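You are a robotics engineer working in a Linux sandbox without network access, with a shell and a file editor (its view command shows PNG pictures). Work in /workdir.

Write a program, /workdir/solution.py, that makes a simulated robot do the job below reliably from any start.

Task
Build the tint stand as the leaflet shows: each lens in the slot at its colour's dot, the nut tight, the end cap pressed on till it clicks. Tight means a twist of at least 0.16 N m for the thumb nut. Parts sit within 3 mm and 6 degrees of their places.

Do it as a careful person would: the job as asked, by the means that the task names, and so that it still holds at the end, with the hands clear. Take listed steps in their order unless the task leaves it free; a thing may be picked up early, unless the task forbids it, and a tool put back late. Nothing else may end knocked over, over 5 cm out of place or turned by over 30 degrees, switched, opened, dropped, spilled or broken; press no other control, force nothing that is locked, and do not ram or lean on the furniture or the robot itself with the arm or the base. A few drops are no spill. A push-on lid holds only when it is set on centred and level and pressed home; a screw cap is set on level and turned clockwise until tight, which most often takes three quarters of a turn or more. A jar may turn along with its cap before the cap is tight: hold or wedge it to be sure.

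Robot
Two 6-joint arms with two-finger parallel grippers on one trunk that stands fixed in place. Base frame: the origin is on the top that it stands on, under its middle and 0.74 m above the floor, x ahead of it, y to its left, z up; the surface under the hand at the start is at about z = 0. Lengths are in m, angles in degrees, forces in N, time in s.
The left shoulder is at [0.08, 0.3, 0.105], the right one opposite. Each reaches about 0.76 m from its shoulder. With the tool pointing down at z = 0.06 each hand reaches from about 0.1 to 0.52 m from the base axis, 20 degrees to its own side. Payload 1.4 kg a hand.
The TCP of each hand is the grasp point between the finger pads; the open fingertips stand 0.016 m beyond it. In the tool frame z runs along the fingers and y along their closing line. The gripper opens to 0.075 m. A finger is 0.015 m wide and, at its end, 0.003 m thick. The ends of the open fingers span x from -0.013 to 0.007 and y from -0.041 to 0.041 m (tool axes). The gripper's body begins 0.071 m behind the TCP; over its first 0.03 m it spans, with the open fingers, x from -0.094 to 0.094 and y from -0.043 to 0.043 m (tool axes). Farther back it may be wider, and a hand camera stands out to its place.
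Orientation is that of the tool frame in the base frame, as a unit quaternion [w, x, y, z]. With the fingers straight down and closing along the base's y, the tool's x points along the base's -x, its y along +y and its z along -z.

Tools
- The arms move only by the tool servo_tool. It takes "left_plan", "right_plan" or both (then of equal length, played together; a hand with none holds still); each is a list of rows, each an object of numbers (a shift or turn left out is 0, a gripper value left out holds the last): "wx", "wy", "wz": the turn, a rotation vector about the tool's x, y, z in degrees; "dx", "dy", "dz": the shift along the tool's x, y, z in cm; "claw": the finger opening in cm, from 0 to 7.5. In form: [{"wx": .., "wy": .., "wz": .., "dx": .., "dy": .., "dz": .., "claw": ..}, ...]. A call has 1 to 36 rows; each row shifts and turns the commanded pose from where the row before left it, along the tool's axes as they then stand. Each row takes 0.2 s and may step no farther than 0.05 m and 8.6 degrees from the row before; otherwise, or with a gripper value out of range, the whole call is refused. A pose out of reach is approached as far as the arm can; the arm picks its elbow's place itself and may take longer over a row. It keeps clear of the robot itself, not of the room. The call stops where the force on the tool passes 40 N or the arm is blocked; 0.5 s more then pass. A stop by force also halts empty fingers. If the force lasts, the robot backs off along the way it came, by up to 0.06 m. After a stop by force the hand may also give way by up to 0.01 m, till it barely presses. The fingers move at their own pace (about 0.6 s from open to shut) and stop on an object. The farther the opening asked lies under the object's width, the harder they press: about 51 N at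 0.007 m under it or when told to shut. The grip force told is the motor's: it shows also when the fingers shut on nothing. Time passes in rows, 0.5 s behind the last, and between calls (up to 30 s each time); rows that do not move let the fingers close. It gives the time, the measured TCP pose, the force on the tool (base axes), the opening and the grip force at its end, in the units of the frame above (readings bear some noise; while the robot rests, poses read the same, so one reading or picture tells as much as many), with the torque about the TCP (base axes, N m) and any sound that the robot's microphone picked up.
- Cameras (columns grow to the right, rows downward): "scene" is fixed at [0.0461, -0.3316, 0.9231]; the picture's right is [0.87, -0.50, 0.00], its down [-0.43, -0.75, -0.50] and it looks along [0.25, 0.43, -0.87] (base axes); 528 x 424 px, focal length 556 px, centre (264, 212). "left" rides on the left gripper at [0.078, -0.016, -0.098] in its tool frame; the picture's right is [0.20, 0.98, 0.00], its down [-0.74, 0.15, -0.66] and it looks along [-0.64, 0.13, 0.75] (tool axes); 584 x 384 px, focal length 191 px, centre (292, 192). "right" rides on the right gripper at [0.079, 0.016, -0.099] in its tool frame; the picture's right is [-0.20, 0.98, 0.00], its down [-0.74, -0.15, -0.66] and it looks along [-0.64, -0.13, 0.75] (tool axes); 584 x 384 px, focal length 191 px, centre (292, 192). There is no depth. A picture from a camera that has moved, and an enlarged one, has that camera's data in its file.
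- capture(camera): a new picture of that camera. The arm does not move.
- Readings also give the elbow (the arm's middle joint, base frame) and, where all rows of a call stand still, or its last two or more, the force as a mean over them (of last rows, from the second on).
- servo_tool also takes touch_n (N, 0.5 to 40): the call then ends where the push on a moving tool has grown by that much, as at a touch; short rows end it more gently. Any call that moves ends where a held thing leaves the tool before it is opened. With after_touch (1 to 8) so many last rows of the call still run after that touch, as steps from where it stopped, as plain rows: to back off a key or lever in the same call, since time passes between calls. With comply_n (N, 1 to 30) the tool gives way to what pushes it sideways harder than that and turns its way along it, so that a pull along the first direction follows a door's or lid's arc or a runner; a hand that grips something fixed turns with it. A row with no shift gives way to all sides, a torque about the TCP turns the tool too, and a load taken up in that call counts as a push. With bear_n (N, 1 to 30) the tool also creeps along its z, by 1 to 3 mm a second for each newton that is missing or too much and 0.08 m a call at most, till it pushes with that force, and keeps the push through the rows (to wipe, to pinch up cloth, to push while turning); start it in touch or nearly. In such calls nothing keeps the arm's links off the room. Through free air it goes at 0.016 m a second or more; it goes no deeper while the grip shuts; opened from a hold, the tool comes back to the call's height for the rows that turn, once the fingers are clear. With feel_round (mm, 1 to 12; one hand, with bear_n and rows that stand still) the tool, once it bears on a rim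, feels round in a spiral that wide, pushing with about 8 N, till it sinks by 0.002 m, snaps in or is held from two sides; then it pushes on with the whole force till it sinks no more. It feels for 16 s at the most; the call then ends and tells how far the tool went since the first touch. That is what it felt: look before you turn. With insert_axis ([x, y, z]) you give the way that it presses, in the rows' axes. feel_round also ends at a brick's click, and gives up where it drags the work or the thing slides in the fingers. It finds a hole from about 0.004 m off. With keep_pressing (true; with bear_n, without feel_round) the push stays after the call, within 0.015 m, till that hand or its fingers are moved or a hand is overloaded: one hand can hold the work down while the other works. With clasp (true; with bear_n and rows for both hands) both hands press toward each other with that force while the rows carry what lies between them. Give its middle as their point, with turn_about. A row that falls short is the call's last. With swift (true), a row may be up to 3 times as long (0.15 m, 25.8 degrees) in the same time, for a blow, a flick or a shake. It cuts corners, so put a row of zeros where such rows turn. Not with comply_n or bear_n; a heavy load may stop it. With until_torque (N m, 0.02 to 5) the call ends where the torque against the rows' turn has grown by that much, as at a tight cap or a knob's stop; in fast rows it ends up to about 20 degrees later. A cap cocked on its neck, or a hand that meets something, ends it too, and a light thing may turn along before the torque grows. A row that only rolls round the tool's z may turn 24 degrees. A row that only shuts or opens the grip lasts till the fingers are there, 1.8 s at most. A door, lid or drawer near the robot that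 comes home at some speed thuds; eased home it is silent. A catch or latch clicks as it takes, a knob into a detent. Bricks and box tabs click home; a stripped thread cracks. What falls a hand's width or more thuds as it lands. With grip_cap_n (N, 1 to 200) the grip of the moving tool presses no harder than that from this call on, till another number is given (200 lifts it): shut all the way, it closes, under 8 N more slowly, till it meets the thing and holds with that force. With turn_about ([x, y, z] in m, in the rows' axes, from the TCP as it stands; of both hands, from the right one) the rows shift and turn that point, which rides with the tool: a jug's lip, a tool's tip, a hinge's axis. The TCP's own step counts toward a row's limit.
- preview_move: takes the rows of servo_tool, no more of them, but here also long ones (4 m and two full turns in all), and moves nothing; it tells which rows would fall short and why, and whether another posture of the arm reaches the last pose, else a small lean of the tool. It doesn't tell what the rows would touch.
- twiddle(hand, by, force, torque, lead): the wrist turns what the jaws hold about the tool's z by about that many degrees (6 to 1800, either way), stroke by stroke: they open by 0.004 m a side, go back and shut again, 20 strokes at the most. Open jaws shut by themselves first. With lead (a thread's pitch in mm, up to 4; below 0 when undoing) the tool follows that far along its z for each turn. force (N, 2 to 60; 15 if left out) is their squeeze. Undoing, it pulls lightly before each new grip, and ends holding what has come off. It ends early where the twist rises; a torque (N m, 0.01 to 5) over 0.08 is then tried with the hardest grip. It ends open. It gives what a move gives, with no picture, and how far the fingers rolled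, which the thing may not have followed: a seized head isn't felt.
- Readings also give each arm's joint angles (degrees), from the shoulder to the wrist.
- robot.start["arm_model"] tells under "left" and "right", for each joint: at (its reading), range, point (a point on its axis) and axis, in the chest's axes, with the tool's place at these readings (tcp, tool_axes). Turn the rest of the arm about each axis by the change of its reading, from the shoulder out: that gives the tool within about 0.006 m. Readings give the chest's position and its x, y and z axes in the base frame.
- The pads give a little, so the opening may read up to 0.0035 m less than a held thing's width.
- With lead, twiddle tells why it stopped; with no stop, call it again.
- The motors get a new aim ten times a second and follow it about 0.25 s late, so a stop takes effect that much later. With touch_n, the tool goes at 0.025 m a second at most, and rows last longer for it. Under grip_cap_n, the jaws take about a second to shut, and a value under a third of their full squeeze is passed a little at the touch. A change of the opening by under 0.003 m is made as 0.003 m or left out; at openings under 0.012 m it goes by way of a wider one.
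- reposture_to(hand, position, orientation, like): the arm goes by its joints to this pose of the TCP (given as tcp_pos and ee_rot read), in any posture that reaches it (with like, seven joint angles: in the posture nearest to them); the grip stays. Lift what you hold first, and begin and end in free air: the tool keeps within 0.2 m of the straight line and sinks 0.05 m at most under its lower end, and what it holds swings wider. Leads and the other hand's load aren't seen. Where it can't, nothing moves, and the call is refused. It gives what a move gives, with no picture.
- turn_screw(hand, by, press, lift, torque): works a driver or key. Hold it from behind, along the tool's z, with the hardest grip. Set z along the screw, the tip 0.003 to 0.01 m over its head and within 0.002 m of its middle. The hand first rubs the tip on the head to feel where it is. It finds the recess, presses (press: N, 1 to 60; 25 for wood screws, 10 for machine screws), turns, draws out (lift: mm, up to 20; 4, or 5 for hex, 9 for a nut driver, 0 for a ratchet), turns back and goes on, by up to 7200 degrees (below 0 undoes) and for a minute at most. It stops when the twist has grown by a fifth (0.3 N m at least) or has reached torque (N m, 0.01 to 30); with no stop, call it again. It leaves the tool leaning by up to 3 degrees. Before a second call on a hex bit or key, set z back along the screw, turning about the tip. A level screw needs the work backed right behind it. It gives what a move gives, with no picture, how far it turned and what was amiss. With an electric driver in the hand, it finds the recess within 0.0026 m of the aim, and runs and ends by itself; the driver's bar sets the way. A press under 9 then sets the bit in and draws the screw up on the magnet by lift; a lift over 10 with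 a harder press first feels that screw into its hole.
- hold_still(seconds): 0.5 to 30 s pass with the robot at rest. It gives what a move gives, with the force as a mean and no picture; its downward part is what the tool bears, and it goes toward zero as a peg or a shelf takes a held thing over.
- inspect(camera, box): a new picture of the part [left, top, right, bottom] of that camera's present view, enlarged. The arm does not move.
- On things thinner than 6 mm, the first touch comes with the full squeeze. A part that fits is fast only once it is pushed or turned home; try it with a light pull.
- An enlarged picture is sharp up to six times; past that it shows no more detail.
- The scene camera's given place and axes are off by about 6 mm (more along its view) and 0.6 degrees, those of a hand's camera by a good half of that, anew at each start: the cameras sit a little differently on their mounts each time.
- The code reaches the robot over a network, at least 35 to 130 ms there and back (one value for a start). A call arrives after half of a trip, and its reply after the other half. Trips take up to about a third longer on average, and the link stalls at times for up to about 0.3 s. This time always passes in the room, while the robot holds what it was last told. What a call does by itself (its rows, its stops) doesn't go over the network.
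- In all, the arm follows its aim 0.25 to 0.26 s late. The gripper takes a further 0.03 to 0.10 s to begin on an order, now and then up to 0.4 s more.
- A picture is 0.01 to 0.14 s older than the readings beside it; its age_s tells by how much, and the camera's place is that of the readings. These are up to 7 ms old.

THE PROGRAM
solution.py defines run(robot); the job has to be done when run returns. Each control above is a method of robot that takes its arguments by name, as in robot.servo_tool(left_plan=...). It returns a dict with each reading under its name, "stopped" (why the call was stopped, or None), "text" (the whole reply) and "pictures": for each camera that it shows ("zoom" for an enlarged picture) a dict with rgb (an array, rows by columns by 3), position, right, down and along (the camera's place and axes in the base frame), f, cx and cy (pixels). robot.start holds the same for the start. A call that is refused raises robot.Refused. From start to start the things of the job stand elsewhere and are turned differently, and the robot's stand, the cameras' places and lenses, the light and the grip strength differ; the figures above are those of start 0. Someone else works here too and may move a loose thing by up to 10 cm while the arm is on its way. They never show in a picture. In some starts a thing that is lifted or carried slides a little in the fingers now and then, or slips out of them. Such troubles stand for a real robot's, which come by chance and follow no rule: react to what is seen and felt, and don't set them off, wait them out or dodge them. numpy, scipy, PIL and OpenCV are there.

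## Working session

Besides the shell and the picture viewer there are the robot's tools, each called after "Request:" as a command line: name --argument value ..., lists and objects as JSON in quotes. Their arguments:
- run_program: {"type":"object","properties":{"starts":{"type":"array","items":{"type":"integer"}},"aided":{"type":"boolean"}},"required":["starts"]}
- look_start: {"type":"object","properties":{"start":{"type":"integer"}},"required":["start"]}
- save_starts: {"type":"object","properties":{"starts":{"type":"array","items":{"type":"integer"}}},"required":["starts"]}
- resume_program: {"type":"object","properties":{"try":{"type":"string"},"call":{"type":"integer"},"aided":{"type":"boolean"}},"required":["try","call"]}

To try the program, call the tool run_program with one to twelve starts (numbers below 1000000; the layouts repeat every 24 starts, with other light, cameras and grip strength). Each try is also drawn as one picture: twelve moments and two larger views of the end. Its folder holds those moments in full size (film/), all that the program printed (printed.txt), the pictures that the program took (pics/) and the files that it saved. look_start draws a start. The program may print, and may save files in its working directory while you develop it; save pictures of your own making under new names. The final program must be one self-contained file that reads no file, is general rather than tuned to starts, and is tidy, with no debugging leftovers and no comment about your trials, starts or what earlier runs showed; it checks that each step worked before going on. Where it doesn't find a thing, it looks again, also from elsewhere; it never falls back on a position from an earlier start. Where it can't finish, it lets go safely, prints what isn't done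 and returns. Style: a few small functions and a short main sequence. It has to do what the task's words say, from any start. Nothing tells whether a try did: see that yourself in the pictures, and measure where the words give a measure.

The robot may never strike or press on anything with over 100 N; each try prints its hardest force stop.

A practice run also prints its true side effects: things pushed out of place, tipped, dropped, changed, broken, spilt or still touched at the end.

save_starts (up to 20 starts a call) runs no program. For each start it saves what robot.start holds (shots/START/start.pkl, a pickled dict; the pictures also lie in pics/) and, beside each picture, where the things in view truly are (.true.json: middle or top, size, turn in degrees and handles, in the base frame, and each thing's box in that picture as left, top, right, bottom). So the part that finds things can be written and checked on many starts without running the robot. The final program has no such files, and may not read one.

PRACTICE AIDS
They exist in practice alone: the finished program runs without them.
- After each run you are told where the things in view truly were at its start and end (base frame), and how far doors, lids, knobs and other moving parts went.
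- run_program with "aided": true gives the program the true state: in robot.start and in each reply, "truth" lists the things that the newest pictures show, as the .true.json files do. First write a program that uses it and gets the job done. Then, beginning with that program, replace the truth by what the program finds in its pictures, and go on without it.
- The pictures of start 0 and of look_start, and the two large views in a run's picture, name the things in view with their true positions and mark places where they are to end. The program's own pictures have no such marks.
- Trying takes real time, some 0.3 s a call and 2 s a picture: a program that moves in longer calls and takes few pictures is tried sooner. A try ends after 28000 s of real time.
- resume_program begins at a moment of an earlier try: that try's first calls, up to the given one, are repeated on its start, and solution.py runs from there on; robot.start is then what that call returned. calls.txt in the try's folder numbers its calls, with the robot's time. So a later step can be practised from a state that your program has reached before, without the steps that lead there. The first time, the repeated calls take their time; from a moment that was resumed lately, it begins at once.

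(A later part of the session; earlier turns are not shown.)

```bash
cd /workdir; cat src/d_see.py src/e_find.py
```

```text
# ---------------------------------------------------------------- pictures

FRAME, FOCAL = np.array([584, 384]), 190.8
SEATED, IN_HAND, NUDGED = spread(0.25, 0.1, 0.7, 0.7), spread(1.2, 1.2, 1.5, 1.5), spread(1.5, 0, 0, 1.5)
FIT_FLOOR = np.diag(spread(0.15, 0.15, 0.12, 0.12) ** 2)


def sample(image, pixels):
    flat = pixels.reshape(-1, 2).astype(np.float32)
    padded = np.pad(flat, ((0, 1024 - len(flat) % 1024), (0, 0))).reshape(-1, 1024, 2)
    values = cv2.remap(image, padded, None, cv2.INTER_LINEAR, borderMode=cv2.BORDER_REPLICATE)
    return values.reshape(-1, image.shape[2])[:len(flat)].reshape(pixels.shape[:-1] + (-1,))


def zoom_box(points, margin):
    """The part of a hand camera's view that holds these points (camera frame), or None."""
    points = points[points[:, 2] > 0.02]
    pixels = points[:, :2] / points[:, 2:] * FOCAL + FRAME / 2
    if not ((pixels > 0) & (pixels < FRAME)).all(1).any():
        return None
    room = margin * FOCAL / points[:, 2:]
    low, high = np.maximum((pixels - room).min(0), 0), np.minimum((pixels + room).max(0), FRAME)
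    half = FRAME / 2 * np.clip(((high - low) / FRAME).max(), 1 / 6, 0.99)
    middle = np.clip((low + high) / 2, half + 0.1, FRAME - half - 0.1)
    return np.r_[middle - half, middle + half]


class Picture:
    """A hand camera's picture; it is valid until that arm moves."""

    def __init__(self, arm, data):
        self.arm, self.f, self.centre = arm, data["f"], np.array([data["cx"], data["cy"]]) - 0.5
        self.rgb, self.size = data["rgb"], np.array(data["rgb"].shape[1::-1])
        self.smooth = cv2.GaussianBlur(self.rgb.astype(np.float32), (0, 0), 0.9)
        self.tones = np.log(self.smooth + 12)
        dy, dx = np.gradient(self.smooth, axis=(0, 1))
        power = (dx * dx + dy * dy).sum(2)
        noise = max(9 * np.median(power), 3)
        self.grain = np.dstack([(dx * dx - dy * dy).sum(2), 2 * (dx * dy).sum(2)]) / (power + noise)[..., None]

    def pixels(self, points):
        return points[..., :2] / np.maximum(points[..., 2:], 0.01) * self.f + self.centre

    def rays(self, pixels):
        return np.c_[(pixels - self.centre) / self.f, np.ones(len(pixels))]

    def inside(self, pixels):
        return ((pixels > 3) & (pixels < self.size - 4)).all(-1)

    def project(self, edges):
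        """Pixels and normals of edge points given in the camera's frame."""
        pixels = self.pixels(edges[..., :3])
        along = unit(self.pixels(edges[..., :3] + 1e-5 * edges[..., 3:]) - pixels)
        return pixels, along[..., ::-1] * [1, -1]

    def support(self, edges, blur):
        """How well each edge point agrees with the picture's edges, from -1 to 1."""
        pixels, n = self.project(edges)
        grain = sample(cv2.GaussianBlur(self.grain, (0, 0), blur), pixels) * max(1, 0.55 * blur)
        agreement = grain[..., 0] * (n[..., 0] ** 2 - n[..., 1] ** 2) + grain[..., 1] * 2 * n[..., 0] * n[..., 1]
        return np.tanh(1.5 * agreement) * self.inside(pixels)

    def nearest_edges(self, pixels, normals, reach):
        """The distance along each normal to the likeliest edge, and how clear that edge is."""
        steps = np.arange(-int(2 * reach) - 3, int(2 * reach) + 4) / 2
        line = pixels[:, None] + steps[:, None] * normals[:, None]
        profile = sum(sample(self.smooth, line + k * normals[:, None, ::-1] * [1, -1]) for k in (-1.5, 0, 1.5)) / 3
        slope, steps = norm(profile[:, 2:] - profile[:, :-2], axis=2), steps[2:-2]
        before, peak, after = slope[:, :-2], slope[:, 1:-1], slope[:, 2:]
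        grain = sample(self.grain, line[:, 2:-2])
        nx, ny = normals.T[..., None]
        clear = np.maximum(grain[..., 0] * (nx * nx - ny * ny) + grain[..., 1] * 2 * nx * ny, 0)
        clear *= (peak >= before) & (peak > after)
        best = (np.arange(len(pixels)), (clear * peak ** 0.25 * np.exp(-(steps / reach) ** 2)).argmax(1))
        nudge = 0.25 * (before - after)[best] / np.minimum((before - 2 * peak + after)[best], -1e-6)
        return steps[best[1]] + np.clip(nudge, -0.3, 0.3), clear[best]

    def tone(self, points):
        """The median log colour at these points of the world."""
        return np.median(sample(self.tones, self.pixels(apply(inv(self.arm.camera()), points))), axis=-2)


class Scene:
    """The arms, the things and what the pictures tell about them."""

    def __init__(self, robot):
        self.belief, self.random = Belief(), np.random.default_rng(0)
        self.arms = [Arm(robot, self.belief, name) for name in SIDES]
        kinds = ["large tier", "small tier", "rack", "rack", "stand", "leaflet", "collar", "spacer", "spacer", "drum", "nut", "cap"]
        self.things = [Thing(self.belief, kind) for kind in kinds + ["lens"] * 12]
        self.stand = self.all("stand")[0]
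        for k, lens in enumerate(self.all("lens")):
            self.belief.put(lens, self.all("rack")[k // 6], RACK_PLACES[k % 6], SEATED)

    def all(self, *kinds):
        return [thing for thing in self.things if thing.kind in kinds]

    def found(self):
        return [thing for thing in self.things if thing.known()]

    def children(self, parent):
        return [thing for thing in self.things if thing.parent is parent]

    def other(self, arm):
        return self.arms[arm is self.arms[0]]

    def fixtures(self):
        return [(MAST, HERE)] + [(solid, arm_base(side)) for side in SIDES.values() for solid in FOOT]

    def in_sight(self, picture, points, x, own=None):
        """Which points of the world the picture shows."""
        camera = picture.arm.camera(x)
        seen = picture.inside(picture.pixels(apply(inv(camera), points)))
        covers = [(s, pose, -0.3 * MM if thing is own else 0.6 * MM) for thing in self.found() for s, pose in thing.solids(x)]
        if own is None or own.kind != "fingers":
            covers += [(s, pose, 1.2 * MM) for arm in self.arms for s, pose in arm.solids(arm.q, arm.width, x)]
        for solid, pose, grown in covers + [(s, pose, 0) for s, pose in self.fixtures()]:
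            local = apply(inv(pose), np.r_[points[seen], origin(camera)[None]])
            seen[seen] = ~solid.hides(local[:-1], local[-1:], grown)
        return seen

    def visible_edges(self, picture, thing, x):
        pose = thing.pose(x)
        edges = thing.shape.edges(origin(inv(pose) @ picture.arm.camera(x))[None])
        edges = [edges[self.in_sight(picture, apply(pose, edges[:, :3]), x, thing)]]
        for lens in self.children(thing) if thing.kind == "rack" else []:
            edges.append(moved(inv(pose) @ lens.pose(x), self.visible_edges(picture, lens, x)[::3]))
        return np.vstack(edges)

    def search(self, picture, edges, pose, cov):
        """Tries poses drawn from the belief; gives the best one's twist and how fine the search got."""
        edges = edges[::len(edges) // 70 + 1]
        values, vectors = np.linalg.eigh(cov)
        root = vectors * np.sqrt(np.maximum(values, 0))
        pixels = picture.pixels(apply(pose @ twist(np.r_[np.zeros((1, 6)), root.T]), edges[:, :3]))
        scatter = np.sqrt(np.square(pixels[1:] - pixels[0]).sum((0, 2)).mean())
        blur = min(scatter / 7, norm(pixels[0].std(0)) / 5)
        best, scale = np.zeros((1, 6)), 1.4
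        while scatter * scale > 3:
            draws = np.r_[best, np.repeat(best, 1600 // len(best), 0) + scale * self.random.normal(size=(1600, 6))]
            score = picture.support(moved(pose @ twist(draws @ root.T), edges), max(blur, 1)).mean(1)
            best = draws[np.argsort(0.003 * np.square(draws).sum(1) - score)[:16]]
            scale, blur = scale * 0.55, blur * 0.7
        return root @ best[0], np.clip(scatter / 3, 3, 8)

    def fit(self, picture, thing, slack=0):
        """Fits a thing's edges to a picture: the share that matched (None if too few show), mean and covariance.

        With slack, the believed place only serves to start from."""
        prior, cov = self.belief.saved()
        relative = lambda state: inv(picture.arm.camera(state)) @ thing.pose(state)
        edges = self.visible_edges(picture, thing, prior)
        if len(edges) < 12:
            return None, prior, cov
        pose, jac = self.belief.linearise(relative, prior)
        start, reach = self.search(picture, edges, pose, jac @ cov @ jac.T)
        x = prior + cov @ jac.T @ np.linalg.solve(jac @ cov @ jac.T + 1e-6 * FIT_FLOOR, start)
        cov[thing.slot, thing.slot] += np.diag(spread(slack, 0, 0, 0) ** 2)
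        for step, reach in enumerate(np.geomspace(reach, 2, 6)):
            pose, jac = self.belief.linearise(relative, x)
            edges = self.visible_edges(picture, thing, x) if step % 3 == 0 else edges
            if len(edges) < 12:
                return None, prior, cov
            info, pull, quality = edge_evidence(picture, edges, pose, reach, thing.shape.radius)
            gain = cov @ jac.T @ inv(np.eye(6) + info @ jac @ cov @ jac.T)
            x = prior + gain @ (pull + info @ jac @ (x - prior))
        cov = cov - gain @ info @ jac @ cov
        return quality, x, (cov + cov.T) / 2

    def observe(self, picture, thing, needed=0.45, slack=0):
        """Takes a fit over if it is good; None if the thing hardly shows."""
        quality, mean, cov = self.fit(picture, thing, slack)
        if quality is not None and quality > needed:
            self.belief.mean, self.belief.cov = mean, cov
        return quality if quality is None else quality > needed

    def track(self, picture, thing):
        """Like observe, but allows for a thing that has slid a little and an arm that has flexed."""
        before, fits = self.belief.saved(), []
        for doubt in 0, 1, 3.5:
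            self.belief.loosen(thing.slot, doubt * (IN_HAND if thing.parent else NUDGED))
            self.belief.loosen(picture.arm.wobble, min(doubt, 1) * WOBBLE)
            quality, mean, cov = self.fit(picture, thing)
            self.belief.mean, self.belief.cov = before[0].copy(), before[1].copy()
            if quality is None:
                break
            fits.append((quality - 0.07 * len(fits), mean, cov))
            if fits[-1][0] > 0.7:
                break
        if not fits:
            return None
        quality, mean, cov = max(fits, key=lambda fit: fit[0])
        if quality > 0.45:
            self.belief.mean, self.belief.cov = mean, cov
        return bool(quality > 0.45)

    def zoom(self, arm, points, margin=0.012):
        box = zoom_box(apply(inv(arm.camera()), points), margin)
        return None if box is None else arm.picture(box)


def edge_evidence(picture, edges, pose, reach, size):
    """What the nearest edges say about a twist of the pose, in information form, and the share that matched."""
    pixels, normals = picture.project(moved(pose, edges))
    slopes = ((picture.pixels(apply(pose @ twist(1e-6 * np.eye(6)), edges[:, :3])) - pixels) * normals).sum(2).T / 1e-6
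    miss, clear = picture.nearest_edges(pixels, normals, reach)
    coarse = 0.2 * MM * picture.f / np.median(apply(pose, edges[:, :3])[:, 2])
    sigma = np.hypot(reach / 3, coarse)
    weight = clear / (1 + (miss / sigma) ** 2) / sigma ** 2 / 2
    info, pull = (slopes.T * weight) @ slopes, (slopes.T * weight) @ miss
    depth = np.r_[origin(inv(pose)) * (3 * MM / size) ** 2, 0, 0, 0]
    soften = inv(np.eye(6) + info @ (FIT_FLOOR + np.outer(depth, depth)))
    return soften @ info, soften @ pull, np.mean(np.minimum(1.5 * clear, 1) * (abs(miss) < 1.2 + 1.5 * coarse))


# ---------------------------------------------------------------- finding things

TINTS = {"red": (-0.3, -1.6, -1.5), "orange": (-0.1, -0.9, -1.6), "yellow": (0, -0.2, -1.3), "green": (-1.3, -0.6, -1.4),
         "teal": (-1.5, -0.5, -0.5), "blue": (-1.5, -1.1, -0.1), "purple": (-0.7, -1.4, -0.2), "pink": (-0.15, -0.7, -0.3),
         "brown": (-0.7, -1.3, -1.7), "grey": (-1, -1, -0.9)}
SMALL_TONES = {"collar": (-0.34, -0.61, -0.84), "spacer": (-0.75, -0.75, -0.76), "drum": (0.27, 0.15, -0.05),
               "nut": (0.14, -0.09, -0.95), "cap": (-1.25, -1.27, -1.28)}
WORK_AREA = np.array([[0.04, -0.66], [0.72, 0.74]])


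def grid(low, high, step):
    return np.mgrid[low[0]:high[0]:step, low[1]:high[1]:step].reshape(2, -1).T


def on_table(picture, pixel, height, yaw=0.0):
    """The pose, by the state, of a thing on the table whose point at this height shows at a pixel."""
    def place(x):
        camera = picture.arm.camera(x)
        ray, eye = rotate(camera, picture.rays(pixel[None]))[..., 0, :], origin(camera)
        spot = eye + ray * (height - eye[..., 2:]) / ray[..., 2:]
        return shift(spot[..., 0], spot[..., 1]) @ turn("z", yaw)
    return place


def open_table(scene, picture):
    """Points of the work area that the picture shows free of known things, and their pixels."""
    points = level(grid(*WORK_AREA, 0.005), PLATE)
    camera = picture.arm.camera()
    points = points[norm(points - origin(camera), axis=1) < 1.6 * camera[2, 3]]
    points = points[scene.in_sight(picture, points + [0, 0, -2 * MM], scene.belief.mean)]
    return points, picture.pixels(apply(inv(camera), points))


def outline_guesses(picture, kind, points, pixels):
    """The likeliest few places of a large thing, by its outline."""
    shape, variants, blur = SHAPES[kind], HERE[None], 2.2
    if kind == "leaflet":
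        edges, points = np.vstack(shape.marks)[::2], grid((0.42, -0.4), (0.72, 0.5), 0.012)
        variants, blur = turn("z", np.arange(-36, 37, 4)), 4
    elif kind == "stand":
        edges = np.r_[shape.solids[0].rims[1][::2], trace([(0, 0, 0.04), (0, 0, STUD_TOP)], False)[::6]]
    else:
        light = sample(picture.tones, pixels).mean(1)
        edges, points = shape.solids[0].rims[1][::2], points[light > np.median(light) + 0.1]
        if kind == "rack":
            variants = turn("z", np.arange(0, 180, 10))
        elif not picture.arm.calibrated():
            variants = np.array([np.diag([size, size, 1, 1]) for size in np.arange(0.85, 1.2, 0.05)])
    poses = (shift(points[:, 0], points[:, 1])[:, None] @ variants).reshape(-1, 4, 4)
    score = picture.support(moved(inv(picture.arm.camera()) @ poses, edges), blur).mean(1) if len(poses) else np.zeros(1)
    for _ in range(2):
        if score.max() > 0.3:
            best = poses[score.argmax()]
            yield origin(best), bearing(best)
            score[norm(origin(poses) - origin(best), axis=1) < 0.06] = 0


def dot_tints(picture, tier):
    """The colours of a tier's dots against its plate."""
    dots = tier.pose() @ spokes(tier.kind) @ shift(SLOT_RADIUS[tier.kind] + DOT_BEYOND, 0, PLATE)
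    patch = level(circle(0.002)[::8], 0)
    plate = np.median(picture.tone(apply(dots @ shift(-0.004, 0.014), patch)), axis=0)
    return picture.tone(apply(dots, patch)) - plate


def orient_tier(scene, picture, tier):
    """Tells a tier's like-looking turns apart by its dots' colours and the flat of its hole."""
    turns, seen = spokes(tier.kind), unit(dot_tints(picture, tier))
    wanted = unit(np.array([TINTS[colour] for colour in DOTS[tier.kind]]))
    colours = np.array([np.mean((np.roll(seen, -k, 0) * wanted).sum(1)) for k in range(len(turns))])
    hole = picture.support(moved(inv(picture.arm.camera()) @ tier.pose() @ turns, tier.shape.marks[0]), 1).mean(1)
    best = (10 * colours + hole).argmax()
    note("orient", tier, colours.round(2), hole.round(2))
    scene.belief.put(tier, None, lambda x: tier.pose(x) @ turns[best], np.zeros(6))
    return colours[best] > 0.85


def lens_tints(picture, rack, lenses):
    """The colours of lenses against their rack."""
    plate = picture.tone(apply(rack.pose(), level(grid((-0.07, -0.008), (0.07, 0.009), 0.008), PLATE)))
    patch = apply(shift(z=LENS_MIDDLE) @ turn("x", 90), level(grid((-0.012, 0), (0.013, 0.016), 0.004), 0))
    return np.array([picture.tone(apply(lens.pose(), patch)) - plate for lens in lenses])


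def sample_tints(scene, picture, rack):
    """Adds what a picture shows of the colours of a rack's lenses to their earlier samples."""
    lenses = scene.children(rack)
    for lens, tint in zip(lenses, lens_tints(picture, rack, lenses)):
        if scene.in_sight(picture, apply(lens.pose(), [[0, 0, 0.051]]), scene.belief.mean, lens).all():
            lens.tint = lens.tint + tint


def orient_rack(scene, picture, rack):
    """Checks a rack by the colours of its lenses; once those are named they also tell its ends apart."""
    lenses, scores = scene.children(rack), []
    if not lenses or not lenses[0].colour:
        return not lenses or np.mean(norm(lens_tints(picture, rack, lenses), axis=1) > 0.45) > 0.6
    for _ in range(3):
        scores.append(np.sum(lens_tints(picture, rack, lenses) * unit(np.array([TINTS[lens.colour] for lens in lenses]))))
        if len(scores) < 2 or scores[-1] < scores[-2]:
            scene.belief.put(rack, None, lambda x: rack.pose(x) @ turn("z", 180), np.zeros(6))
        else:
            return True
    return True


def name_lenses(scene):
    colours = DOTS["large tier"] + DOTS["small tier"]
    likeness = unit(np.array([lens.tint for lens in scene.all("lens")])) @ unit(np.array([TINTS[c] for c in colours])).T
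    for lens, k in zip(scene.all("lens"), linear_sum_assignment(-likeness)[1]):
        lens.colour = colours[k]


def find_large(scene, picture, thing, table):
    """Looks for a tier, a rack, the stand or the leaflet, and checks each guess in an enlarged picture."""
    belief = scene.belief
    check = orient_tier if thing.kind in DOTS else orient_rack if thing.kind == "rack" else lambda *_: True
    turned = {"large tier": 14, "small tier": 28, "stand": 0}.get(thing.kind, 4)
    sigma = spread(12, 6, 2, turned) if thing.kind == "leaflet" else spread(4, 0.2, 0.1, turned)
    for spot, yaw in outline_guesses(picture, thing.kind, *table):
        before = belief.saved()
        pixel = picture.pixels(apply(inv(picture.arm.camera()), spot[None] + [0, 0, PLATE]))[0]
        belief.put(thing, None, on_table(picture, pixel, PLATE, yaw), sigma)
        close = picture if thing.kind == "leaflet" else scene.zoom(picture.arm, apply(thing.pose(), thing.shape.corners), 0.02)
        if close and scene.observe(close, thing, 0.7 if thing.kind in DOTS else 0.58, 30) and check(scene, close, thing):
            if thing.kind == "rack":
                sample_tints(scene, close, thing)
            return True
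        belief.mean, belief.cov = before
        thing.place = None
    return False


def blobs(picture, pixels):
    """The middles of the compact spots, among the pixels given, that stand out from the table."""
    free = np.zeros(picture.rgb.shape[:2], np.uint8)
    free[tuple(pixels.round().astype(int).T[::-1])] = 1
    free = cv2.morphologyEx(free, cv2.MORPH_CLOSE, np.ones((7, 7)))
    ground = np.log(cv2.medianBlur(picture.rgb, 41).astype(np.float32) + 12)
    hue, contrast = ground - ground.mean(2, keepdims=True), picture.tones - ground
    grey = norm(hue - np.median(sample(hue, pixels), axis=0), axis=2) < 0.06
    odd = (contrast.mean(2) < -0.35) | (contrast[..., 0] - contrast[..., 2] > 0.18)
    odd = cv2.morphologyEx(odd.astype(np.uint8), cv2.MORPH_OPEN, np.ones((3, 3)))
    count, labels, _, middles = cv2.connectedComponentsWithStats(odd * free * grey)
    for k in range(1, count):
        spot = (labels == k).astype(np.uint8)
        rim = cv2.dilate(spot, np.ones((7, 7))) > spot
        if 15 < spot.sum() < 900 and odd[rim].mean() < 0.15 and free[rim].mean() > 0.7:
            yield middles[k]


def tone_mismatch(picture, part):
    """How far the colour of a small part's top is from what it should be against the table."""
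    pose, shape = part.pose(), part.shape
    top = picture.tone(apply(pose, level(circle(0.78 * shape.radius), shape.height - MM)))
    miss = top - picture.tone(apply(pose, level(circle(shape.radius + 0.02), 0))) - SMALL_TONES[part.kind]
    return norm(miss - 0.6 * miss.mean())


def find_small(scene, picture, pixel):
    """Enlarges a blob and takes it for the small part that fits it best, if one of that kind is missing."""
    belief, parts = scene.belief, scene.all(*SMALL_TONES)
    spot = origin(on_table(picture, pixel, 0.012)(belief.mean))
    missing = [part for part in parts if not part.known()]
    if not missing or any(norm(origin(p.pose()) - spot) < p.shape.radius + 0.012 for p in parts if p.known()):
        return
    close, before, trials = scene.zoom(picture.arm, spot[None] + [0, 0, 0.012], 0.045), belief.saved(), {}
    for kind in SMALL_TONES:
        trial = Thing(belief, kind)
        scene.things.append(trial)
        belief.put(trial, None, on_table(picture, pixel, 0.6 * trial.shape.height), spread(3, 0.2, 0.1, 0))
        quality, belief.mean, _ = scene.fit(close, trial)
        trials[kind] = (quality or 0) - 0.5 * tone_mismatch(close, scene.things.pop())
        belief.mean, belief.cov = before
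    kind = max(trials, key=trials.get)
    note("small", spot.round(3), {k: round(float(v), 2) for k, v in trials.items() if v > trials[kind] - 0.25})
    for part in [part for part in missing if part.kind == kind and trials[kind] > 0.55][:1]:
        belief.put(part, None, on_table(picture, pixel, 0.6 * part.shape.height), spread(3, 0.2, 0.1, 0))
        scene.observe(close, part)


def scan(scene, arm):
    """Refines the large things in view and looks for all that are missing."""
    picture = arm.picture()
    for thing in scene.all("large tier", "small tier", "rack", "stand"):
        if thing.known() and thing.parent is None and (thing.kind in DOTS or arm.calibrated()):
            points = apply(thing.pose(), thing.shape.corners)
            if len(scene.visible_edges(picture, thing, scene.belief.mean)) > 50 and norm(points.mean(0) - origin(arm.camera())) < 0.62:
                close = scene.zoom(arm, points, 0.025 if arm.calibrated() else 0.07)
                if scene.observe(close, thing, 0.7 if thing.kind in DOTS else 0.55) and thing.kind == "rack":
                    sample_tints(scene, close, thing)
    table = open_table(scene, picture)
    for thing in scene.all(*DOTS) + scene.all("leaflet") + scene.all("rack") + [scene.stand]:
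        if not thing.known() and len(table[0]) and (thing.kind in DOTS or arm.calibrated()):
            table = open_table(scene, picture) if find_large(scene, picture, thing, table) else table
    for pixel in blobs(picture, table[1]) if len(table[0]) and arm.calibrated() else []:
        find_small(scene, picture, pixel)


def calibrate_mount(scene, arm):
    """Finds where the camera sits on its hand from the open fingertips."""
    fingers = Thing(scene.belief, "fingers")
    fingers.shape = fingers_shape(arm.width)
    scene.belief.put(fingers, arm, HERE, spread(0.2, 0.2, 0.2, 0.2))
    return scene.observe(arm.picture([146, 120, 438, 312]), fingers)
```

```bash
cd /workdir; cat src/f_plan.py src/g_handle.py
```

```text
# ---------------------------------------------------------------- keeping clear

TIP = shift(0.002, 0, 0.0145)
HIGH = np.array([0, -12, 86, 84, 0, 0])
AZIMUTHS = np.arange(-180, 180, 7.5)
ROOMY = 0.03


def posture(arm, pan, tip, roll):
    """A high posture, mirrored for the right arm."""
    return HIGH + arm.side * np.array([pan, 0, 0, 0, tip, roll], float)


def grasps(shape, azimuths):
    """Poses of the tool in a thing's frame; it leans so that the wrist stays within its range high up."""
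    return shift(z=shape.grip) @ turn("z", azimuths) @ turn("y", -28) @ FLIP @ inv(TIP)


def obstacles(scene, arm, spared=()):
    other = scene.other(arm)
    things = [thing for thing in scene.found() if thing.root() is not arm and thing not in spared]
    return [pair for thing in things for pair in thing.solids()] + other.solids(other.q, other.width) + scene.fixtures()


def clearance(arm, q, width, room):
    """The least gap between the arm with its load and the solids of the room, for each row of readings."""
    own, gaps = arm.solids(q, width)[1:], np.full(len(q), ROOMY)
    if arm.held:
        own += [(solid, arm.frames(q)[-1] @ inv(arm.pose()) @ pose) for solid, pose in arm.held.solids()]
    middles = np.vstack([apply(pose, solid.middle) for solid, pose in room])
    radii = np.array([solid.radius for solid, _ in room])
    for mine, poses in own:
        apart = norm(apply(poses, mine.middle) - middles, axis=2) - radii - mine.radius
        for k in np.flatnonzero((apart < gaps[:, None]).any(0)):
            (theirs, pose), near = room[k], apart[:, k] < gaps
            gaps[near] = np.minimum(gaps[near], theirs.gap(mine, inv(pose) @ poses[near]))
    return gaps


def rate(scene, arm, options, width, spared=(), least=3 * MM):
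    """How well the arm can take each list of tool poses; minus infinity where it cannot."""
    q = arm.reading(np.stack(options, 1))
    slack, scores = leeway(q).min(1), np.full(len(q), -np.inf)
    ok = slack > 3
    gaps = clearance(arm, q[ok].reshape(-1, 6), width, obstacles(scene, arm, spared)).reshape(-1, len(options)).min(1)
    comfort = 0.5 * np.log(np.minimum(slack[ok], 15)) - abs(q[ok, :, 5]).max(1) / 200
    scores[ok] = np.where(gaps > least, np.log(np.maximum(gaps, least)) + comfort, -np.inf)
    return scores


def best_of(scores, what):
    """The index of the best score."""
    scores = np.array(scores)
    if scores.max() == -np.inf:
        raise Trouble(f"no pose to {what}")
    return np.unravel_index(scores.argmax(), scores.shape)


def detours(scene, start, goal):
    """Lists of postures to pass through, the plainest first."""
    def lifted(q, share):
        return q + share * (HIGH - q) * [0, 1, 1, 1, 0, 0]
    yield []
    for a, b in (0.4, 0), (0, 0.4), (0.4, 0.4), (1, 0), (0, 1), (1, 1):
        yield [lifted(q, share) for q, share in ((start, a), (goal, b)) if share]
    for scale in np.linspace(4, 25, 120):
        vias = [lifted(q, scene.random.uniform(0, 1.2)) + scene.random.normal(0, scale, 6) for q in (start, goal)]
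        yield np.clip(vias, LOWEST + 4, HIGHEST - 4)


def travel(scene, arm, goal):
    """Takes the arm to these joint readings by a way that has room all along."""
    room = obstacles(scene, arm) + [(TABLE, HERE)]
    ends = clearance(arm, np.array([arm.aim, goal]), arm.width, room)
    for vias in detours(scene, arm.aim, goal):
        stops = [arm.aim, *vias, goal]
        path = np.vstack([arm.aim] + [glide(arm.side, a, b) for a, b in zip(stops, stops[1:])])
        checked = np.r_[(path[:-1] + path[1:]) / 2, path]
        tips = origin(forward(arm.side, checked)[-1])
        growing = ends - 0.3 * abs(ends) + 0.15 * norm(tips[:, None] - tips[[len(path) - 1, -1]], axis=2)
        if (clearance(arm, checked, arm.width, room) >= np.minimum(growing.min(1), 0.02)).all():
            arm.play(path[1:])
            return arm.rebase()
    raise Trouble(f"no free way for the {arm.name} arm")


def park(scene, arm):
    """Out of the other arm's way, with the camera on the middle of the table."""
    travel(scene, arm, posture(arm, -5, -20, -55))


# ---------------------------------------------------------------- looking round, picking up, setting down

LOOKOUTS = [(45, -35, 105), (-5, -35, 105), (-5, 35, -105), (20, -15, 80), (-25, -30, 85), (15, 20, -85)]
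LIFT = shift(z=0.028)


def wake(scene):
    """Lifts the hands off the table and finds how their cameras sit."""
    for arm in scene.arms:
        x, y, _ = origin(arm.pose())
        lifted = shift(x, y, 0.28) @ turn("z", arm.q[0]) @ turn("y", -30) @ turn("z", arm.q[5]) @ FLIP
        arm.play(glide(arm.side, arm.q, arm.reading(lifted)))
        park(scene, arm)
        for width in 0.075, 0.035:
            arm.grip(width)
            calibrate_mount(scene, arm)


def missing(scene):
    return [thing for thing in scene.things if not thing.known() or thing.kind == "lens" and not thing.tint.any()]


def survey(scene, thorough=False):
    """Looks from high up, and again from elsewhere, until everything is found."""
    for count, lookouts in enumerate([LOOKOUTS[:3], LOOKOUTS[3:], LOOKOUTS]):
        for arm in scene.arms:
            for lookout in lookouts:
                if missing(scene) or thorough and count == 0:
                    arm.grip(0.013)
                    travel(scene, arm, posture(arm, *lookout + scene.random.normal(0, 3 * count, 3)))
                    scan(scene, arm)
            park(scene, arm)
    if missing(scene):
        raise Trouble("cannot find the " + ", ".join(map(str, missing(scene))))


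def look(scene, arm, *things, around=None):
    """Takes one enlarged picture and fits these things to it: True, False or None (hidden) for each."""
    around = np.vstack([apply(thing.pose(), thing.shape.corners) for thing in things]) if around is None else around
    picture = scene.zoom(arm, around)
    return [picture and scene.track(picture, thing) for thing in things]


def confirm(scene, arm, thing):
    """Refines where a thing stands; if it has gone from there, it counts as lost."""
    for each in [thing.parent, thing] if thing.parent else [thing]:
        if look(scene, arm, each) == [False]:
            each.place = None
            raise Trouble(f"the {each} is not where it was")


def opening(thing):
    return min(thing.shape.width + (0.014 if thing.kind == "lens" else 0.026), 0.075)


def rate_grasps(scene, arm, thing, poses):
    return rate_tools(scene, arm, thing, thing.pose() @ poses, [thing.parent])


def rate_tools(scene, arm, thing, tools, spared):
    """How well the arm can grip or release a thing at each pose, with the ways there and up."""
    back = thing.shape.back
    return rate(scene, arm, [tools, tools @ (back + HERE) / 2, tools @ back, LIFT @ tools], opening(thing), [thing, *spared])


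def pick(scene, arm, thing, grasp):
    """Grips a thing with the tool at this pose in its frame, and lifts it a little."""
    arm.grip(opening(thing))
    travel(scene, arm, arm.reading(thing.pose() @ grasp @ thing.shape.back))
    for back in 0.02, 0:
        before = origin(thing.pose())
        confirm(scene, arm, thing)
        if norm(origin(thing.pose()) - before) > 0.02:
            raise Trouble(f"the {thing} has moved")
        arm.reach(thing.pose() @ grasp @ shift(z=-back), within=0.002)
    arm.grip(0)
    if abs(arm.width - thing.shape.width + MM) > 0.0024:
        let_go(arm, thing)
        raise Trouble(f"missed the {thing}")
    scene.belief.put(thing, arm, inv(grasp), IN_HAND * (thing.shape.width > 0.01 or [1, 0.25, 1, 0.4, 1, 0.4]))
    arm.held = thing
    arm.reach(LIFT @ arm.pose(), 0.01, 0.005)
    check_hold(scene, arm)


def check_hold(scene, arm):
    """Measures how the held thing sits in the fingers."""
    if look(scene, arm, arm.held) == [False]:
        raise Trouble(f"the {arm.held} does not sit right in the hand")


def let_go(arm, thing, width=None):
    arm.held = None
    arm.grip(width or opening(thing))
    arm.reach(arm.frames(arm.aim)[-1] @ thing.shape.back, 0.012, 0.01)


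def plan(scene, thing, places, yaws=AZIMUTHS, spared=()):
    """The arm, the grasp and the yaw that suit both where a round thing is and the places it has to pass."""
    poses, scores = grasps(thing.shape, AZIMUTHS), []
    steps = np.round((AZIMUTHS[:, None] + yaws + 180) / 7.5).astype(int) % len(AZIMUTHS)
    tools = [place @ poses for place in places]
    for arm in scene.arms:
        placing = rate(scene, arm, tools + [tools[-1] @ thing.shape.back], opening(thing), [thing, *spared])
        scores.append(rate_grasps(scene, arm, thing, poses)[:, None] + placing[steps])
    a, g, y = best_of(scores, f"move the {thing}")
    return scene.arms[a], poses[g], turn("z", yaws[y])


def touch_down(arm, place, step=3 * MM):
    """Lowers the held thing from over a place until it rests on something."""
    for depth in np.arange(0, 0.016, step):
        if arm.push(arm.tool_for(shift(z=-depth) @ place), stride=0.003)[2] < -1.2 * MM:
            return


def carry_to(scene, thing, spot, yaws=AZIMUTHS):
    """Moves a thing to a spot on the table, where it may have any of these yaws."""
    arm, grasp, turned = plan(scene, thing, [shift(*spot, 0.03), shift(*spot)], yaws)
    pick(scene, arm, thing, grasp)
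    set_down(scene, arm, shift(*spot) @ turned)
    park(scene, arm)


def set_down(scene, arm, place):
    """Stands the held thing on the table at this pose."""
    def standing(x):
        pose = thing.pose(x)
        return shift(pose[..., 0, 3], pose[..., 1, 3]) @ turn("z", bearing(pose))
    thing = arm.held
    travel(scene, arm, arm.reading(arm.tool_for(shift(z=0.03) @ place)))
    check_hold(scene, arm)
    arm.reach(arm.tool_for(shift(z=0.008) @ place), 0.01, 0.0015)
    touch_down(arm, place)
    scene.belief.put(thing, None, standing, spread(3, 0.2, 0.1, 3))
    let_go(arm, thing)
    confirm(scene, arm, thing)


def free_gap(scene, spots, needs):
    """For each spot, the least room left to the things listed with the distance they need from it."""
    gaps = [np.ones(len(spots))]
    for solids, need in needs:
        for solid, pose in solids:
            gaps.append(solid.heights(apply(inv(pose), level(spots, 0.006))).max(1) - need)
    return np.min(gaps, 0)


def set_up_stand(scene):
    """Brings the stand to where both arms reach it well, after moving parts that are in the way."""
    stand, spots = scene.stand, grid((0.17, -0.06), (0.281, 0.061), 0.01)
    parts = scene.all(*DOTS, *SMALL_TONES)
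    gaps = [free_gap(scene, spots, [(part.solids()[:1], 0.078 if part.kind in ("collar", "large tier") else 0.115)]) for part in parts]
    fixed = free_gap(scene, spots, [(thing.solids()[:1], 0.15) for thing in scene.all("rack", "leaflet")])
    reach = np.hypot(spots[:, 0] - 0.06, abs(spots[:, 1]) + 0.3)
    cost = (np.array(gaps) < 0).sum(0) + 40 * np.maximum(reach - 0.35, 0) - 100 * np.minimum(fixed, 0) + 5 * abs(spots[:, 0] - 0.22)
    best = cost.argmin()
    note("station", spots[best], cost[best], [str(p) for p, gap in zip(parts, gaps) if gap[best] < 0])
    for part, gap in zip(parts, gaps):
        if gap[best] < 0:
            carry_to(scene, part, vacant_spot(scene, part, spots[best]))
    if norm(origin(stand.pose())[:2] - spots[best]) > 0.015:
        carry_to(scene, stand, spots[best])


def vacant_spot(scene, part, station):
    """A free spot on the table near a part and well away from the station."""
    spots, size = grid((0.16, -0.5), (0.46, 0.5), 0.02), part.shape.radius
    others = [pair for thing in scene.found() if thing is not part for pair in thing.solids()[:1]] + scene.fixtures()
    room = np.minimum(free_gap(scene, spots, [(others, size)]), norm(spots - station, axis=1) - 0.1 - size)
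    beyond = abs(norm(spots - [0.06, 0.3 * np.sign(origin(part.pose())[1])], axis=1) - 0.3)
    return spots[(np.minimum(room, 0.06) - 0.1 * norm(spots - origin(part.pose())[:2], axis=1) - np.maximum(beyond - 0.1, 0)).argmax()]
```

```bash
cd /workdir; cat src/h_build.py src/i_lens.py; cat dev/harness.py dev/build.py dev/ed.py
```

```text
# ---------------------------------------------------------------- parts that go on the spindle

STUD = np.array([[0, 0, SHOULDER - 0.015], [0, 0, STUD_TOP]])
LOWEST_TIP, PITCH = 0.124, 1.25 * MM


def facing(scene, arm):
    """The azimuth, in the stand's frame, at which an arm points straight at the stand."""
    x, y, _ = -origin(inv(scene.stand.pose()) @ arm_base(arm.side))
    return np.arctan2(y, x) / DEG


def flat_votes(picture, stand, yaws):
    """How well the upright edges of the shaft show for each direction of its flat."""
    shape, nudges, votes = SHAPES["keyed stand"], shift(np.linspace(-1.2, 1.2, 13) * MM), []
    for pose in inv(picture.arm.camera()) @ stand.pose() @ turn("z", yaws):
        eye = origin(inv(pose))[None]
        edges = shape.edges(eye)
        edges = edges[(edges[:, 2] > 0.14) & (abs(edges[:, 5]) > 0.9)]
        edges = edges[~shape.solids[1].hides(edges[:, :3], eye, -0.15 * MM)]
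        votes.append((picture.support(moved(nudges @ pose, edges), 1.2) - 0.4).sum(1).max())
    return np.array(votes)


def find_flat(scene):
    """Looks at the shaft from six sides to tell which way its flat faces."""
    stand, yaws, votes = scene.stand, np.arange(0, 360, 4), 0
    for arm in scene.arms:
        arm.grip(0.075)
        for aside in -35, 0, 35:
            travel(scene, arm, arm.reading(stand.pose() @ grasps(stand.shape, facing(scene, arm) + aside) @ shift(z=-0.075)))
            confirm(scene, arm, stand)
            votes = votes + flat_votes(scene.zoom(arm, apply(stand.pose(), STUD), 0.005), stand, yaws)
        park(scene, arm)
    note("flat lead", votes.max() - votes[abs((yaws - yaws[votes.argmax()] + 180) % 360 - 180) > 15].max())
    scene.belief.put(stand, None, lambda x: stand.pose(x) @ turn("z", yaws[votes.argmax()]), spread(0.5, 0, 0, 2))
    stand.shape = SHAPES["keyed stand"]


def stack(scene):
    """The stand and all that is on it."""
    return [thing for thing in scene.found() if thing.root() is scene.stand]


def bring_over_stud(scene, part, lowest):
    """Fetches a part to above the stud; gives the arm and the part's turn in the stand's frame."""
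    stand, keyed = scene.stand, part.kind in DOTS
    places = [stand.pose() @ shift(z=z) for z in (STUD_TOP + 0.012, lowest)]
    try:
        arm, grasp, turned = plan(scene, part, places, np.zeros(1) if keyed else AZIMUTHS, stack(scene))
    except Trouble:
        carry_to(scene, part, vacant_spot(scene, part, origin(stand.pose())[:2]), bearing(part.pose()) + np.r_[-120:-70:15, 75:125:15])
        arm, grasp, turned = plan(scene, part, places, np.zeros(1) if keyed else AZIMUTHS, stack(scene))
    pick(scene, arm, part, grasp)
    travel(scene, arm, arm.reading(arm.tool_for(places[0] @ turned)))
    return arm, turned


def line_up(scene, arm, base, place, marks):
    """Brings the held part to a place in the frame of a base, looking with both cameras at it and at marks of the base."""
    part = arm.held
    scene.belief.loosen(part.slot, IN_HAND / 2)
    for _ in range(4):
        around = np.r_[apply(base.pose(), marks), apply(part.pose(), part.shape.corners)]
        seen = [look(scene, eye, base, part, around=around) for eye in (arm, scene.other(arm))]
        if not all(any(results) for results in zip(*seen)):
            check_hold(scene, arm)
            confirm(scene, scene.other(arm), base)
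        off = norm(origin(base.pose() @ place) - origin(part.pose()))
        note("line up", (untwist(inv(base.pose() @ place) @ part.pose()) * np.repeat([1000, 1 / DEG], 3)).round(1))
        arm.reach(arm.tool_for(base.pose() @ place), 0.008, 0.8 * MM)
        if off < 0.004:
            return


def goes_down(scene, arm, place, depth):
    """Lowers the held part from a place in the stand's frame; goes back up if that is blocked."""
    start = scene.stand.pose() @ place
    short = arm.push(arm.tool_for(start), arm.tool_for(shift(z=-depth) @ start), stride=0.004)
    note("down", origin(place), short * 1000, arm.reply[arm.name + "_wrist_force"])
    if short[2] < -1.6 * MM:
        arm.push(arm.tool_for(start))
    return short[2] >= -1.6 * MM


def thread(scene, part, height):
    """Slides a part onto the spindle, as far as the hand can go with it, and lets it run down to its seat."""
    lowest = max(LOWEST_TIP - part.shape.grip, height + 0.002)
    arm, turned = bring_over_stud(scene, part, lowest)
    aside = 1.3 * MM if part.kind in DOTS else 0
    for _ in range(5):
        line_up(scene, arm, scene.stand, shift(aside, 0, STUD_TOP + 0.005) @ turned, STUD)
        if goes_down(scene, arm, shift(aside, 0, STUD_TOP + 0.005) @ turned, 0.014):
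            break
    else:
        raise Trouble(f"the {part} does not go over the stud")
    arm.reach(arm.tool_for(scene.stand.pose() @ shift(aside, 0, SHOULDER + 0.005) @ turned), 0.006, 0.002)
    for yaw in 0, 0, 5, -5, 2, -2, 9, -9, 14, -14:
        turned_on = turn("z", yaw) @ turned
        if goes_down(scene, arm, shift(*scene.random.normal(0, 0.1 * MM * abs(yaw), 2), SHOULDER + 0.004) @ turned_on, 0.012):
            break
    else:
        raise Trouble(f"the {part} does not go over the shaft")
    short = arm.push(arm.tool_for(scene.stand.pose() @ shift(z=lowest) @ turned_on), stride=0.006)
    note("slid", short * 1000, arm.reply[arm.name + "_wrist_force"])
    scene.belief.put(part, scene.stand, shift(z=height) @ turned_on, spread(0.3, 0.3, 0.3, 3))
    scene.belief.loosen(scene.stand.slot, spread(0.5, 0, 0, 1))
    let_go(arm, part)
    seen = [look(scene, eye, part) for eye in scene.arms]
    note("seated", seen)
    park(scene, arm)


def lower_onto_stud(scene, part, lowest, play):
    """Fetches a part and starts it on the stud."""
    arm, turned = bring_over_stud(scene, part, lowest)
    for attempt in range(10):
        place = shift(*[play, 0] + scene.random.normal(0, 0.1 * MM * attempt, 2), STUD_TOP + 0.004) @ turned
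        line_up(scene, arm, scene.stand, place, STUD)
        if goes_down(scene, arm, place, 0.012):
            return arm, turned
    raise Trouble(f"the {part} does not go over the stud")


def height_of(scene, part):
    return origin(inv(scene.stand.pose()) @ part.pose())[2]


def stroke(scene, arm, nut, step, torque):
    """Grips the nut and turns it clockwise; tells how far it went before the twist rose, if it did."""
    azimuths = facing(scene, arm) + np.arange(54, -55, -step)
    sinking = height_of(scene, nut) + PITCH * (azimuths - azimuths[0]) / 360
    tools = scene.stand.pose() @ shift(z=sinking) @ grasps(nut.shape, azimuths)
    behind = -bearing(arm.pose() @ inv(tools[0]))
    arm.play(arm.reading(scene.stand.pose() @ shift(z=sinking[0]) @ grasps(nut.shape, azimuths[0] - behind * (1 - eased(abs(behind) / 7)[:, 0]))))
    arm.rebase()
    arm.grip(0)
    start = arm.pose()
    tight = arm.play(arm.reading(tools[1:]), rest=1, until_torque=torque)
    turned = -bearing(arm.pose() @ inv(start))
    note("stroke", tight, turned, arm.width, arm.reply[arm.name + "_ft_torque"], arm.reply[arm.name + "_wrist_force"])
    arm.grip(0.04)
    scene.belief.put(nut, scene.stand, shift(z=height_of(scene, nut) - PITCH * turned / 360), spread(0.2, 1, 0.5, 0))
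    return turned if tight else None


# ---------------------------------------------------------------- lenses

def slot_places(tier, colour):
    """The poses, in a tier's frame, of a lens in the free slots of this colour, either way round."""
    slots = spokes(tier.kind)[np.array(DOTS[tier.kind]) == colour] @ shift(SLOT_RADIUS[tier.kind], 0, PLATE - SLOT_DEPTH)
    return [slot @ turn("z", way) for slot in slots for way in (90, -90)]


def leaning(slot, pitch, along, across, height):
    """A lens over its slot, leaning outward and so that one corner of its tab comes first."""
    inward = np.sign(inv(slot)[1, 3])
    return slot @ shift(0.009 + along, across, height) @ turn("y", pitch) @ turn("x", inward * pitch * 0.6) @ shift(-0.009)


def seat_lens(scene, lens, tier):
    """Takes a lens to the slot at its colour's dot and pushes it home."""
    taken = [origin(other.place) for other in scene.children(tier)]
    slots = [slot for slot in slot_places(tier, lens.colour) if all(norm(origin(slot) - spot) > 0.01 for spot in taken)]
    poses, scores = grasps(lens.shape, np.array([0, 180])), []
    for arm in scene.arms:
        placing = rate_tools(scene, arm, lens, tier.pose() @ np.array(slots) @ poses[0], stack(scene))
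        scores.append(rate_grasps(scene, arm, lens, poses)[:, None] + placing)
    note("lens scores", np.array(scores).reshape(2, -1).round(1))
    a, g, s = best_of(scores, f"move the {lens}")
    arm, slot = scene.arms[a], slots[s]
    if g:
        scene.belief.put(lens, lens.parent, lambda x: lens.place @ twist(x[..., lens.slot]) @ turn("z", 180), np.zeros(6))
    pick(scene, arm, lens, poses[0])
    travel(scene, arm, arm.reading(arm.tool_for(tier.pose() @ leaning(slot, 7, -2 * MM, 0, 0.026))))
    for attempt in range(12):
        across = scene.random.normal(0, min(0.1 * attempt, 0.6) * MM)
        scene.belief.loosen(tier.slot, spread(0.2, 0.1, 0.2, 1.5))
        line_up(scene, arm, tier, leaning(slot, 7, -2 * MM, across, SLOT_DEPTH + 0.005), apply(slot, lens.shape.corners))
        steps = [(7, -2 * MM, across, 8 * MM), (6, 2 * MM, across, 7 * MM), (2, 1.5 * MM, 0, 4 * MM), (0, 0, 0, 0)]
        short = arm.push(*[arm.tool_for(tier.pose() @ leaning(slot, *step)) for step in steps], stride=0.002)
        scene.belief.loosen(tier.slot, spread(0.2, 0.3, 0.5, 1.5))
        scene.belief.loosen(arm.wobble, spread(2, 2, 0.5, 0.5))
        seen = [look(scene, eye, tier, lens, around=apply(lens.pose(), lens.shape.corners)) for eye in (arm, scene.other(arm))]
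        off = untwist(inv(tier.pose() @ slot) @ lens.pose())
        note("PECK", attempt, short * 1000, off * np.repeat([1000, 1 / DEG], 3), seen, arm.reply[arm.name + "_wrist_force"])
        if off[2] < 2.5 * MM:
            break
        arm.push(arm.tool_for(tier.pose() @ leaning(slot, 7, -2 * MM, 0, SLOT_DEPTH + 0.008)))
        scene.belief.loosen(arm.wobble, spread(2, 2, 0.5, 0.5))
    else:
        raise Trouble(f"the {lens} does not go into its slot")
    scene.belief.put(lens, tier, slot, SEATED)
    let_go(arm, lens, 0.0135)
    scene.belief.loosen(arm.wobble, spread(2, 2, 0.5, 0.5))
    note("seated", [look(scene, eye, tier, lens, around=apply(lens.pose(), lens.shape.corners)) for eye in scene.arms])
    park(scene, arm)
"""dev harness: logs, overlays, checkpoints"""
import sys,os,pickle,time,json,traceback
sys.path.insert(0,'/workdir/dev')
os.environ['OMP_NUM_THREADS']='1'; os.environ['OPENBLAS_NUM_THREADS']='1'
import tint; from tint import *
from mot import watchdog
cv2.setNumThreads(1)
np.set_printoptions(precision=4,suppress=True,linewidth=200)
LOG=None; G={'n':0,'t':0,'truth':[],'pic':0,'t0':time.time(),'scene':None}
def note(*a):
    print('[%d %.0fs]'%(G['n'],G['t']),*a,file=LOG,flush=True)
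tint.note=note
NAMES={'stand':'spindle base','collar':'foot collar','large tier':'large tier','small tier':'small tier','lens':'sample lens','spacer':'tier spacer','drum':'name drum','nut':'thumb nut','cap':'end cap','rack':'sample holder'}
def centre(thing,x=None):
    return apply(thing.pose(x),np.array([[0,0,thing.shape.height/2]]))[0]
def truth_of(thing,x=None):
    c=centre(thing,x); T=[t for t in G['truth'] if NAMES.get(thing.kind,'?') in t['name']]
    return min(T,key=lambda t:norm(np.array(t['centre'])-c)) if T else None
def terr(thing,x=None):
    t=truth_of(thing,x)
    if t is None: return ''
    return 'err %s dyaw %.0f tilt %s z %s'%(((centre(thing,x)-t['centre'])*1000).round(1),(bearing(thing.pose(x))-t['yaw']+90+180)%360-180,t['tilt'],t['foot_top_z'])
class Wrap:
    def __init__(s,robot): s._r=robot; s.start=robot.start; s.Refused=robot.Refused
    def __getattr__(s,name):
        f=getattr(s._r,name)
        def call(**k):
            r=f(**k); G['n']+=1; G['t']=r.get('time',G['t'])
            if r.get('truth') is not None: G['truth']=r['truth']
            h=[l for l in r.get('text','').split('\n') if 'heard' in l]
            if h: note(*h)
            return r
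        return call
def draw(scene,picture,thing,x,text):
    im=picture.rgb.copy()
    e=scene.visible_edges(picture,thing,x); u=picture.pixels(apply(inv(picture.arm.camera(x))@thing.pose(x),e[:,:3]))
    for a in u.round().astype(int): cv2.circle(im,tuple(a.tolist()),1,(0,255,0),-1)
    cv2.putText(im,text,(4,20),0,.6,(255,0,0),2); return im
_fit=Scene.fit
def fit(scene,picture,thing,*a):
    before=thing.pose()
    q,x,P=_fit(scene,picture,thing,*a)
    if thing in scene.things and (q or 0)>(.4 if G.get('survey') else -1):
        G['pic']+=1; name='%04d_%03d_%s'%(G['n'],G['pic'],thing.kind.replace(' ','_'))
        note('  fit',picture.arm.name,thing,q and round(q,2),'moved',(untwist(inv(before)@thing.pose(x))*np.repeat([1000,1/DEG],3)).round(1),terr(thing,x))
        if q is not None:
            cv2.imwrite('ov/'+name+'.jpg',draw(scene,picture,thing,x,'%d %s %.2f'%(G['n'],thing,q))[...,::-1])
            if G.get('raw'): pickle.dump(dict(rgb=picture.rgb,f=picture.f,c=picture.centre,cam=picture.arm.camera(x),pose=thing.pose(x),kind=thing.kind),open('ov/'+name+'.pkl','wb'))
    return q,x,P
Scene.fit=fit
_play=Arm.play
def play(arm,path,*a,**k):
    a0=arm.aim
    try: return _play(arm,path,*a,**k)
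    finally:
        with open('plays.jsonl','a') as f: f.write(json.dumps(dict(n=G['n'],side=arm.side,a0=a0.tolist(),aim=arm.aim.tolist(),cmd=inverse(arm.side,arm.sent).tolist(),q=arm.q.tolist(),h=arm.heading.tolist(),tag=G.get('tag'),F=arm.reply[arm.name+'_wrist_force'],ja=arm.reply[arm.name+'_joint angles'],el=arm.reply[arm.name+'_elbow'],pos=arm.reply[arm.name+'_tcp_pos'],rot=arm.reply[arm.name+'_ee_rot']))+'\n')
Arm.play=play
def traced(name,quiet=False):
    f=getattr(tint,name)
    def g(*a,**k):
        note(name,*[str(getattr(v,'name',v)) for v in a if isinstance(v,(Thing,Arm,str))])
        old=G.get('survey'); G['survey']=quiet or old
        try: return f(*a,**k)
        except Trouble as e: note('!! Trouble in',name,e); raise
        finally: G['survey']=old
    setattr(tint,name,g)
def checkpoint(scene,tag,extra=None):
    R=[a.robot for a in scene.arms]; rep=[a.reply for a in scene.arms]
    for a in scene.arms: a.robot=None; a.reply={k:v for k,v in a.reply.items() if k!='pictures'}
    pickle.dump((scene,G['n'],extra),open('ck_%d.pkl'%G['n'],'wb')); note('CHECKPOINT',G['n'],tag,'real %.0f cpu %.0f'%(time.time()-G['t0'],time.process_time()))
    for a,r,p in zip(scene.arms,R,rep): a.robot=r; a.reply=p
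def restore(robot,path):
    scene,n,extra=pickle.load(open(path,'rb')); G['n']=n
    for a in scene.arms: a.robot=robot
    for t in scene.things:
        t.shape=SHAPES['keyed stand' if t.kind=='stand' and len(t.shape.marks)>2 else t.kind]
    return scene
def begin(robot,sec):
    global LOG
    watchdog(sec); LOG=open('log.txt','w'); os.makedirs('ov',exist_ok=True)
    for n in ('pick','set_down','park','carry_to','thread','seat_lens','screw_on','press_on','let_go','recover'):
        if hasattr(tint,n): traced(n)
    traced('survey',True)
    return Wrap(robot)
import glob,re,sys
def source(dev=True):
    s=''.join(open(f).read() for f in sorted(glob.glob('/workdir/src/[a-z]_*.py')))
    if not dev: s=re.sub(r'(?m)^ *note\(.*\)\n','',s)
    return s
if __name__=='__main__':
    open('/workdir/dev/tint.py','w').write(source()+'\ndef note(*a): pass\n')
def sub(p,a,b,n=1):
    p=p if p.startswith('/') else '/workdir/'+p
    s=open(p).read(); assert a in s,(p,a); open(p,'w').write(s.replace(a,b) if n==0 else s.replace(a,b,n))
def between(p,a,b,new):
    p='/workdir/'+p; s=open(p).read(); i=s.index(a); j=s.index(b,i) if b else len(s); open(p,'w').write(s[:i]+new+s[j:])
A,B,C,D,E,F,G,H,I,J=['src/'+n+'.py' for n in 'a_base b_arm c_move d_see e_find f_plan g_handle h_build i_lens j_main'.split()]
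```

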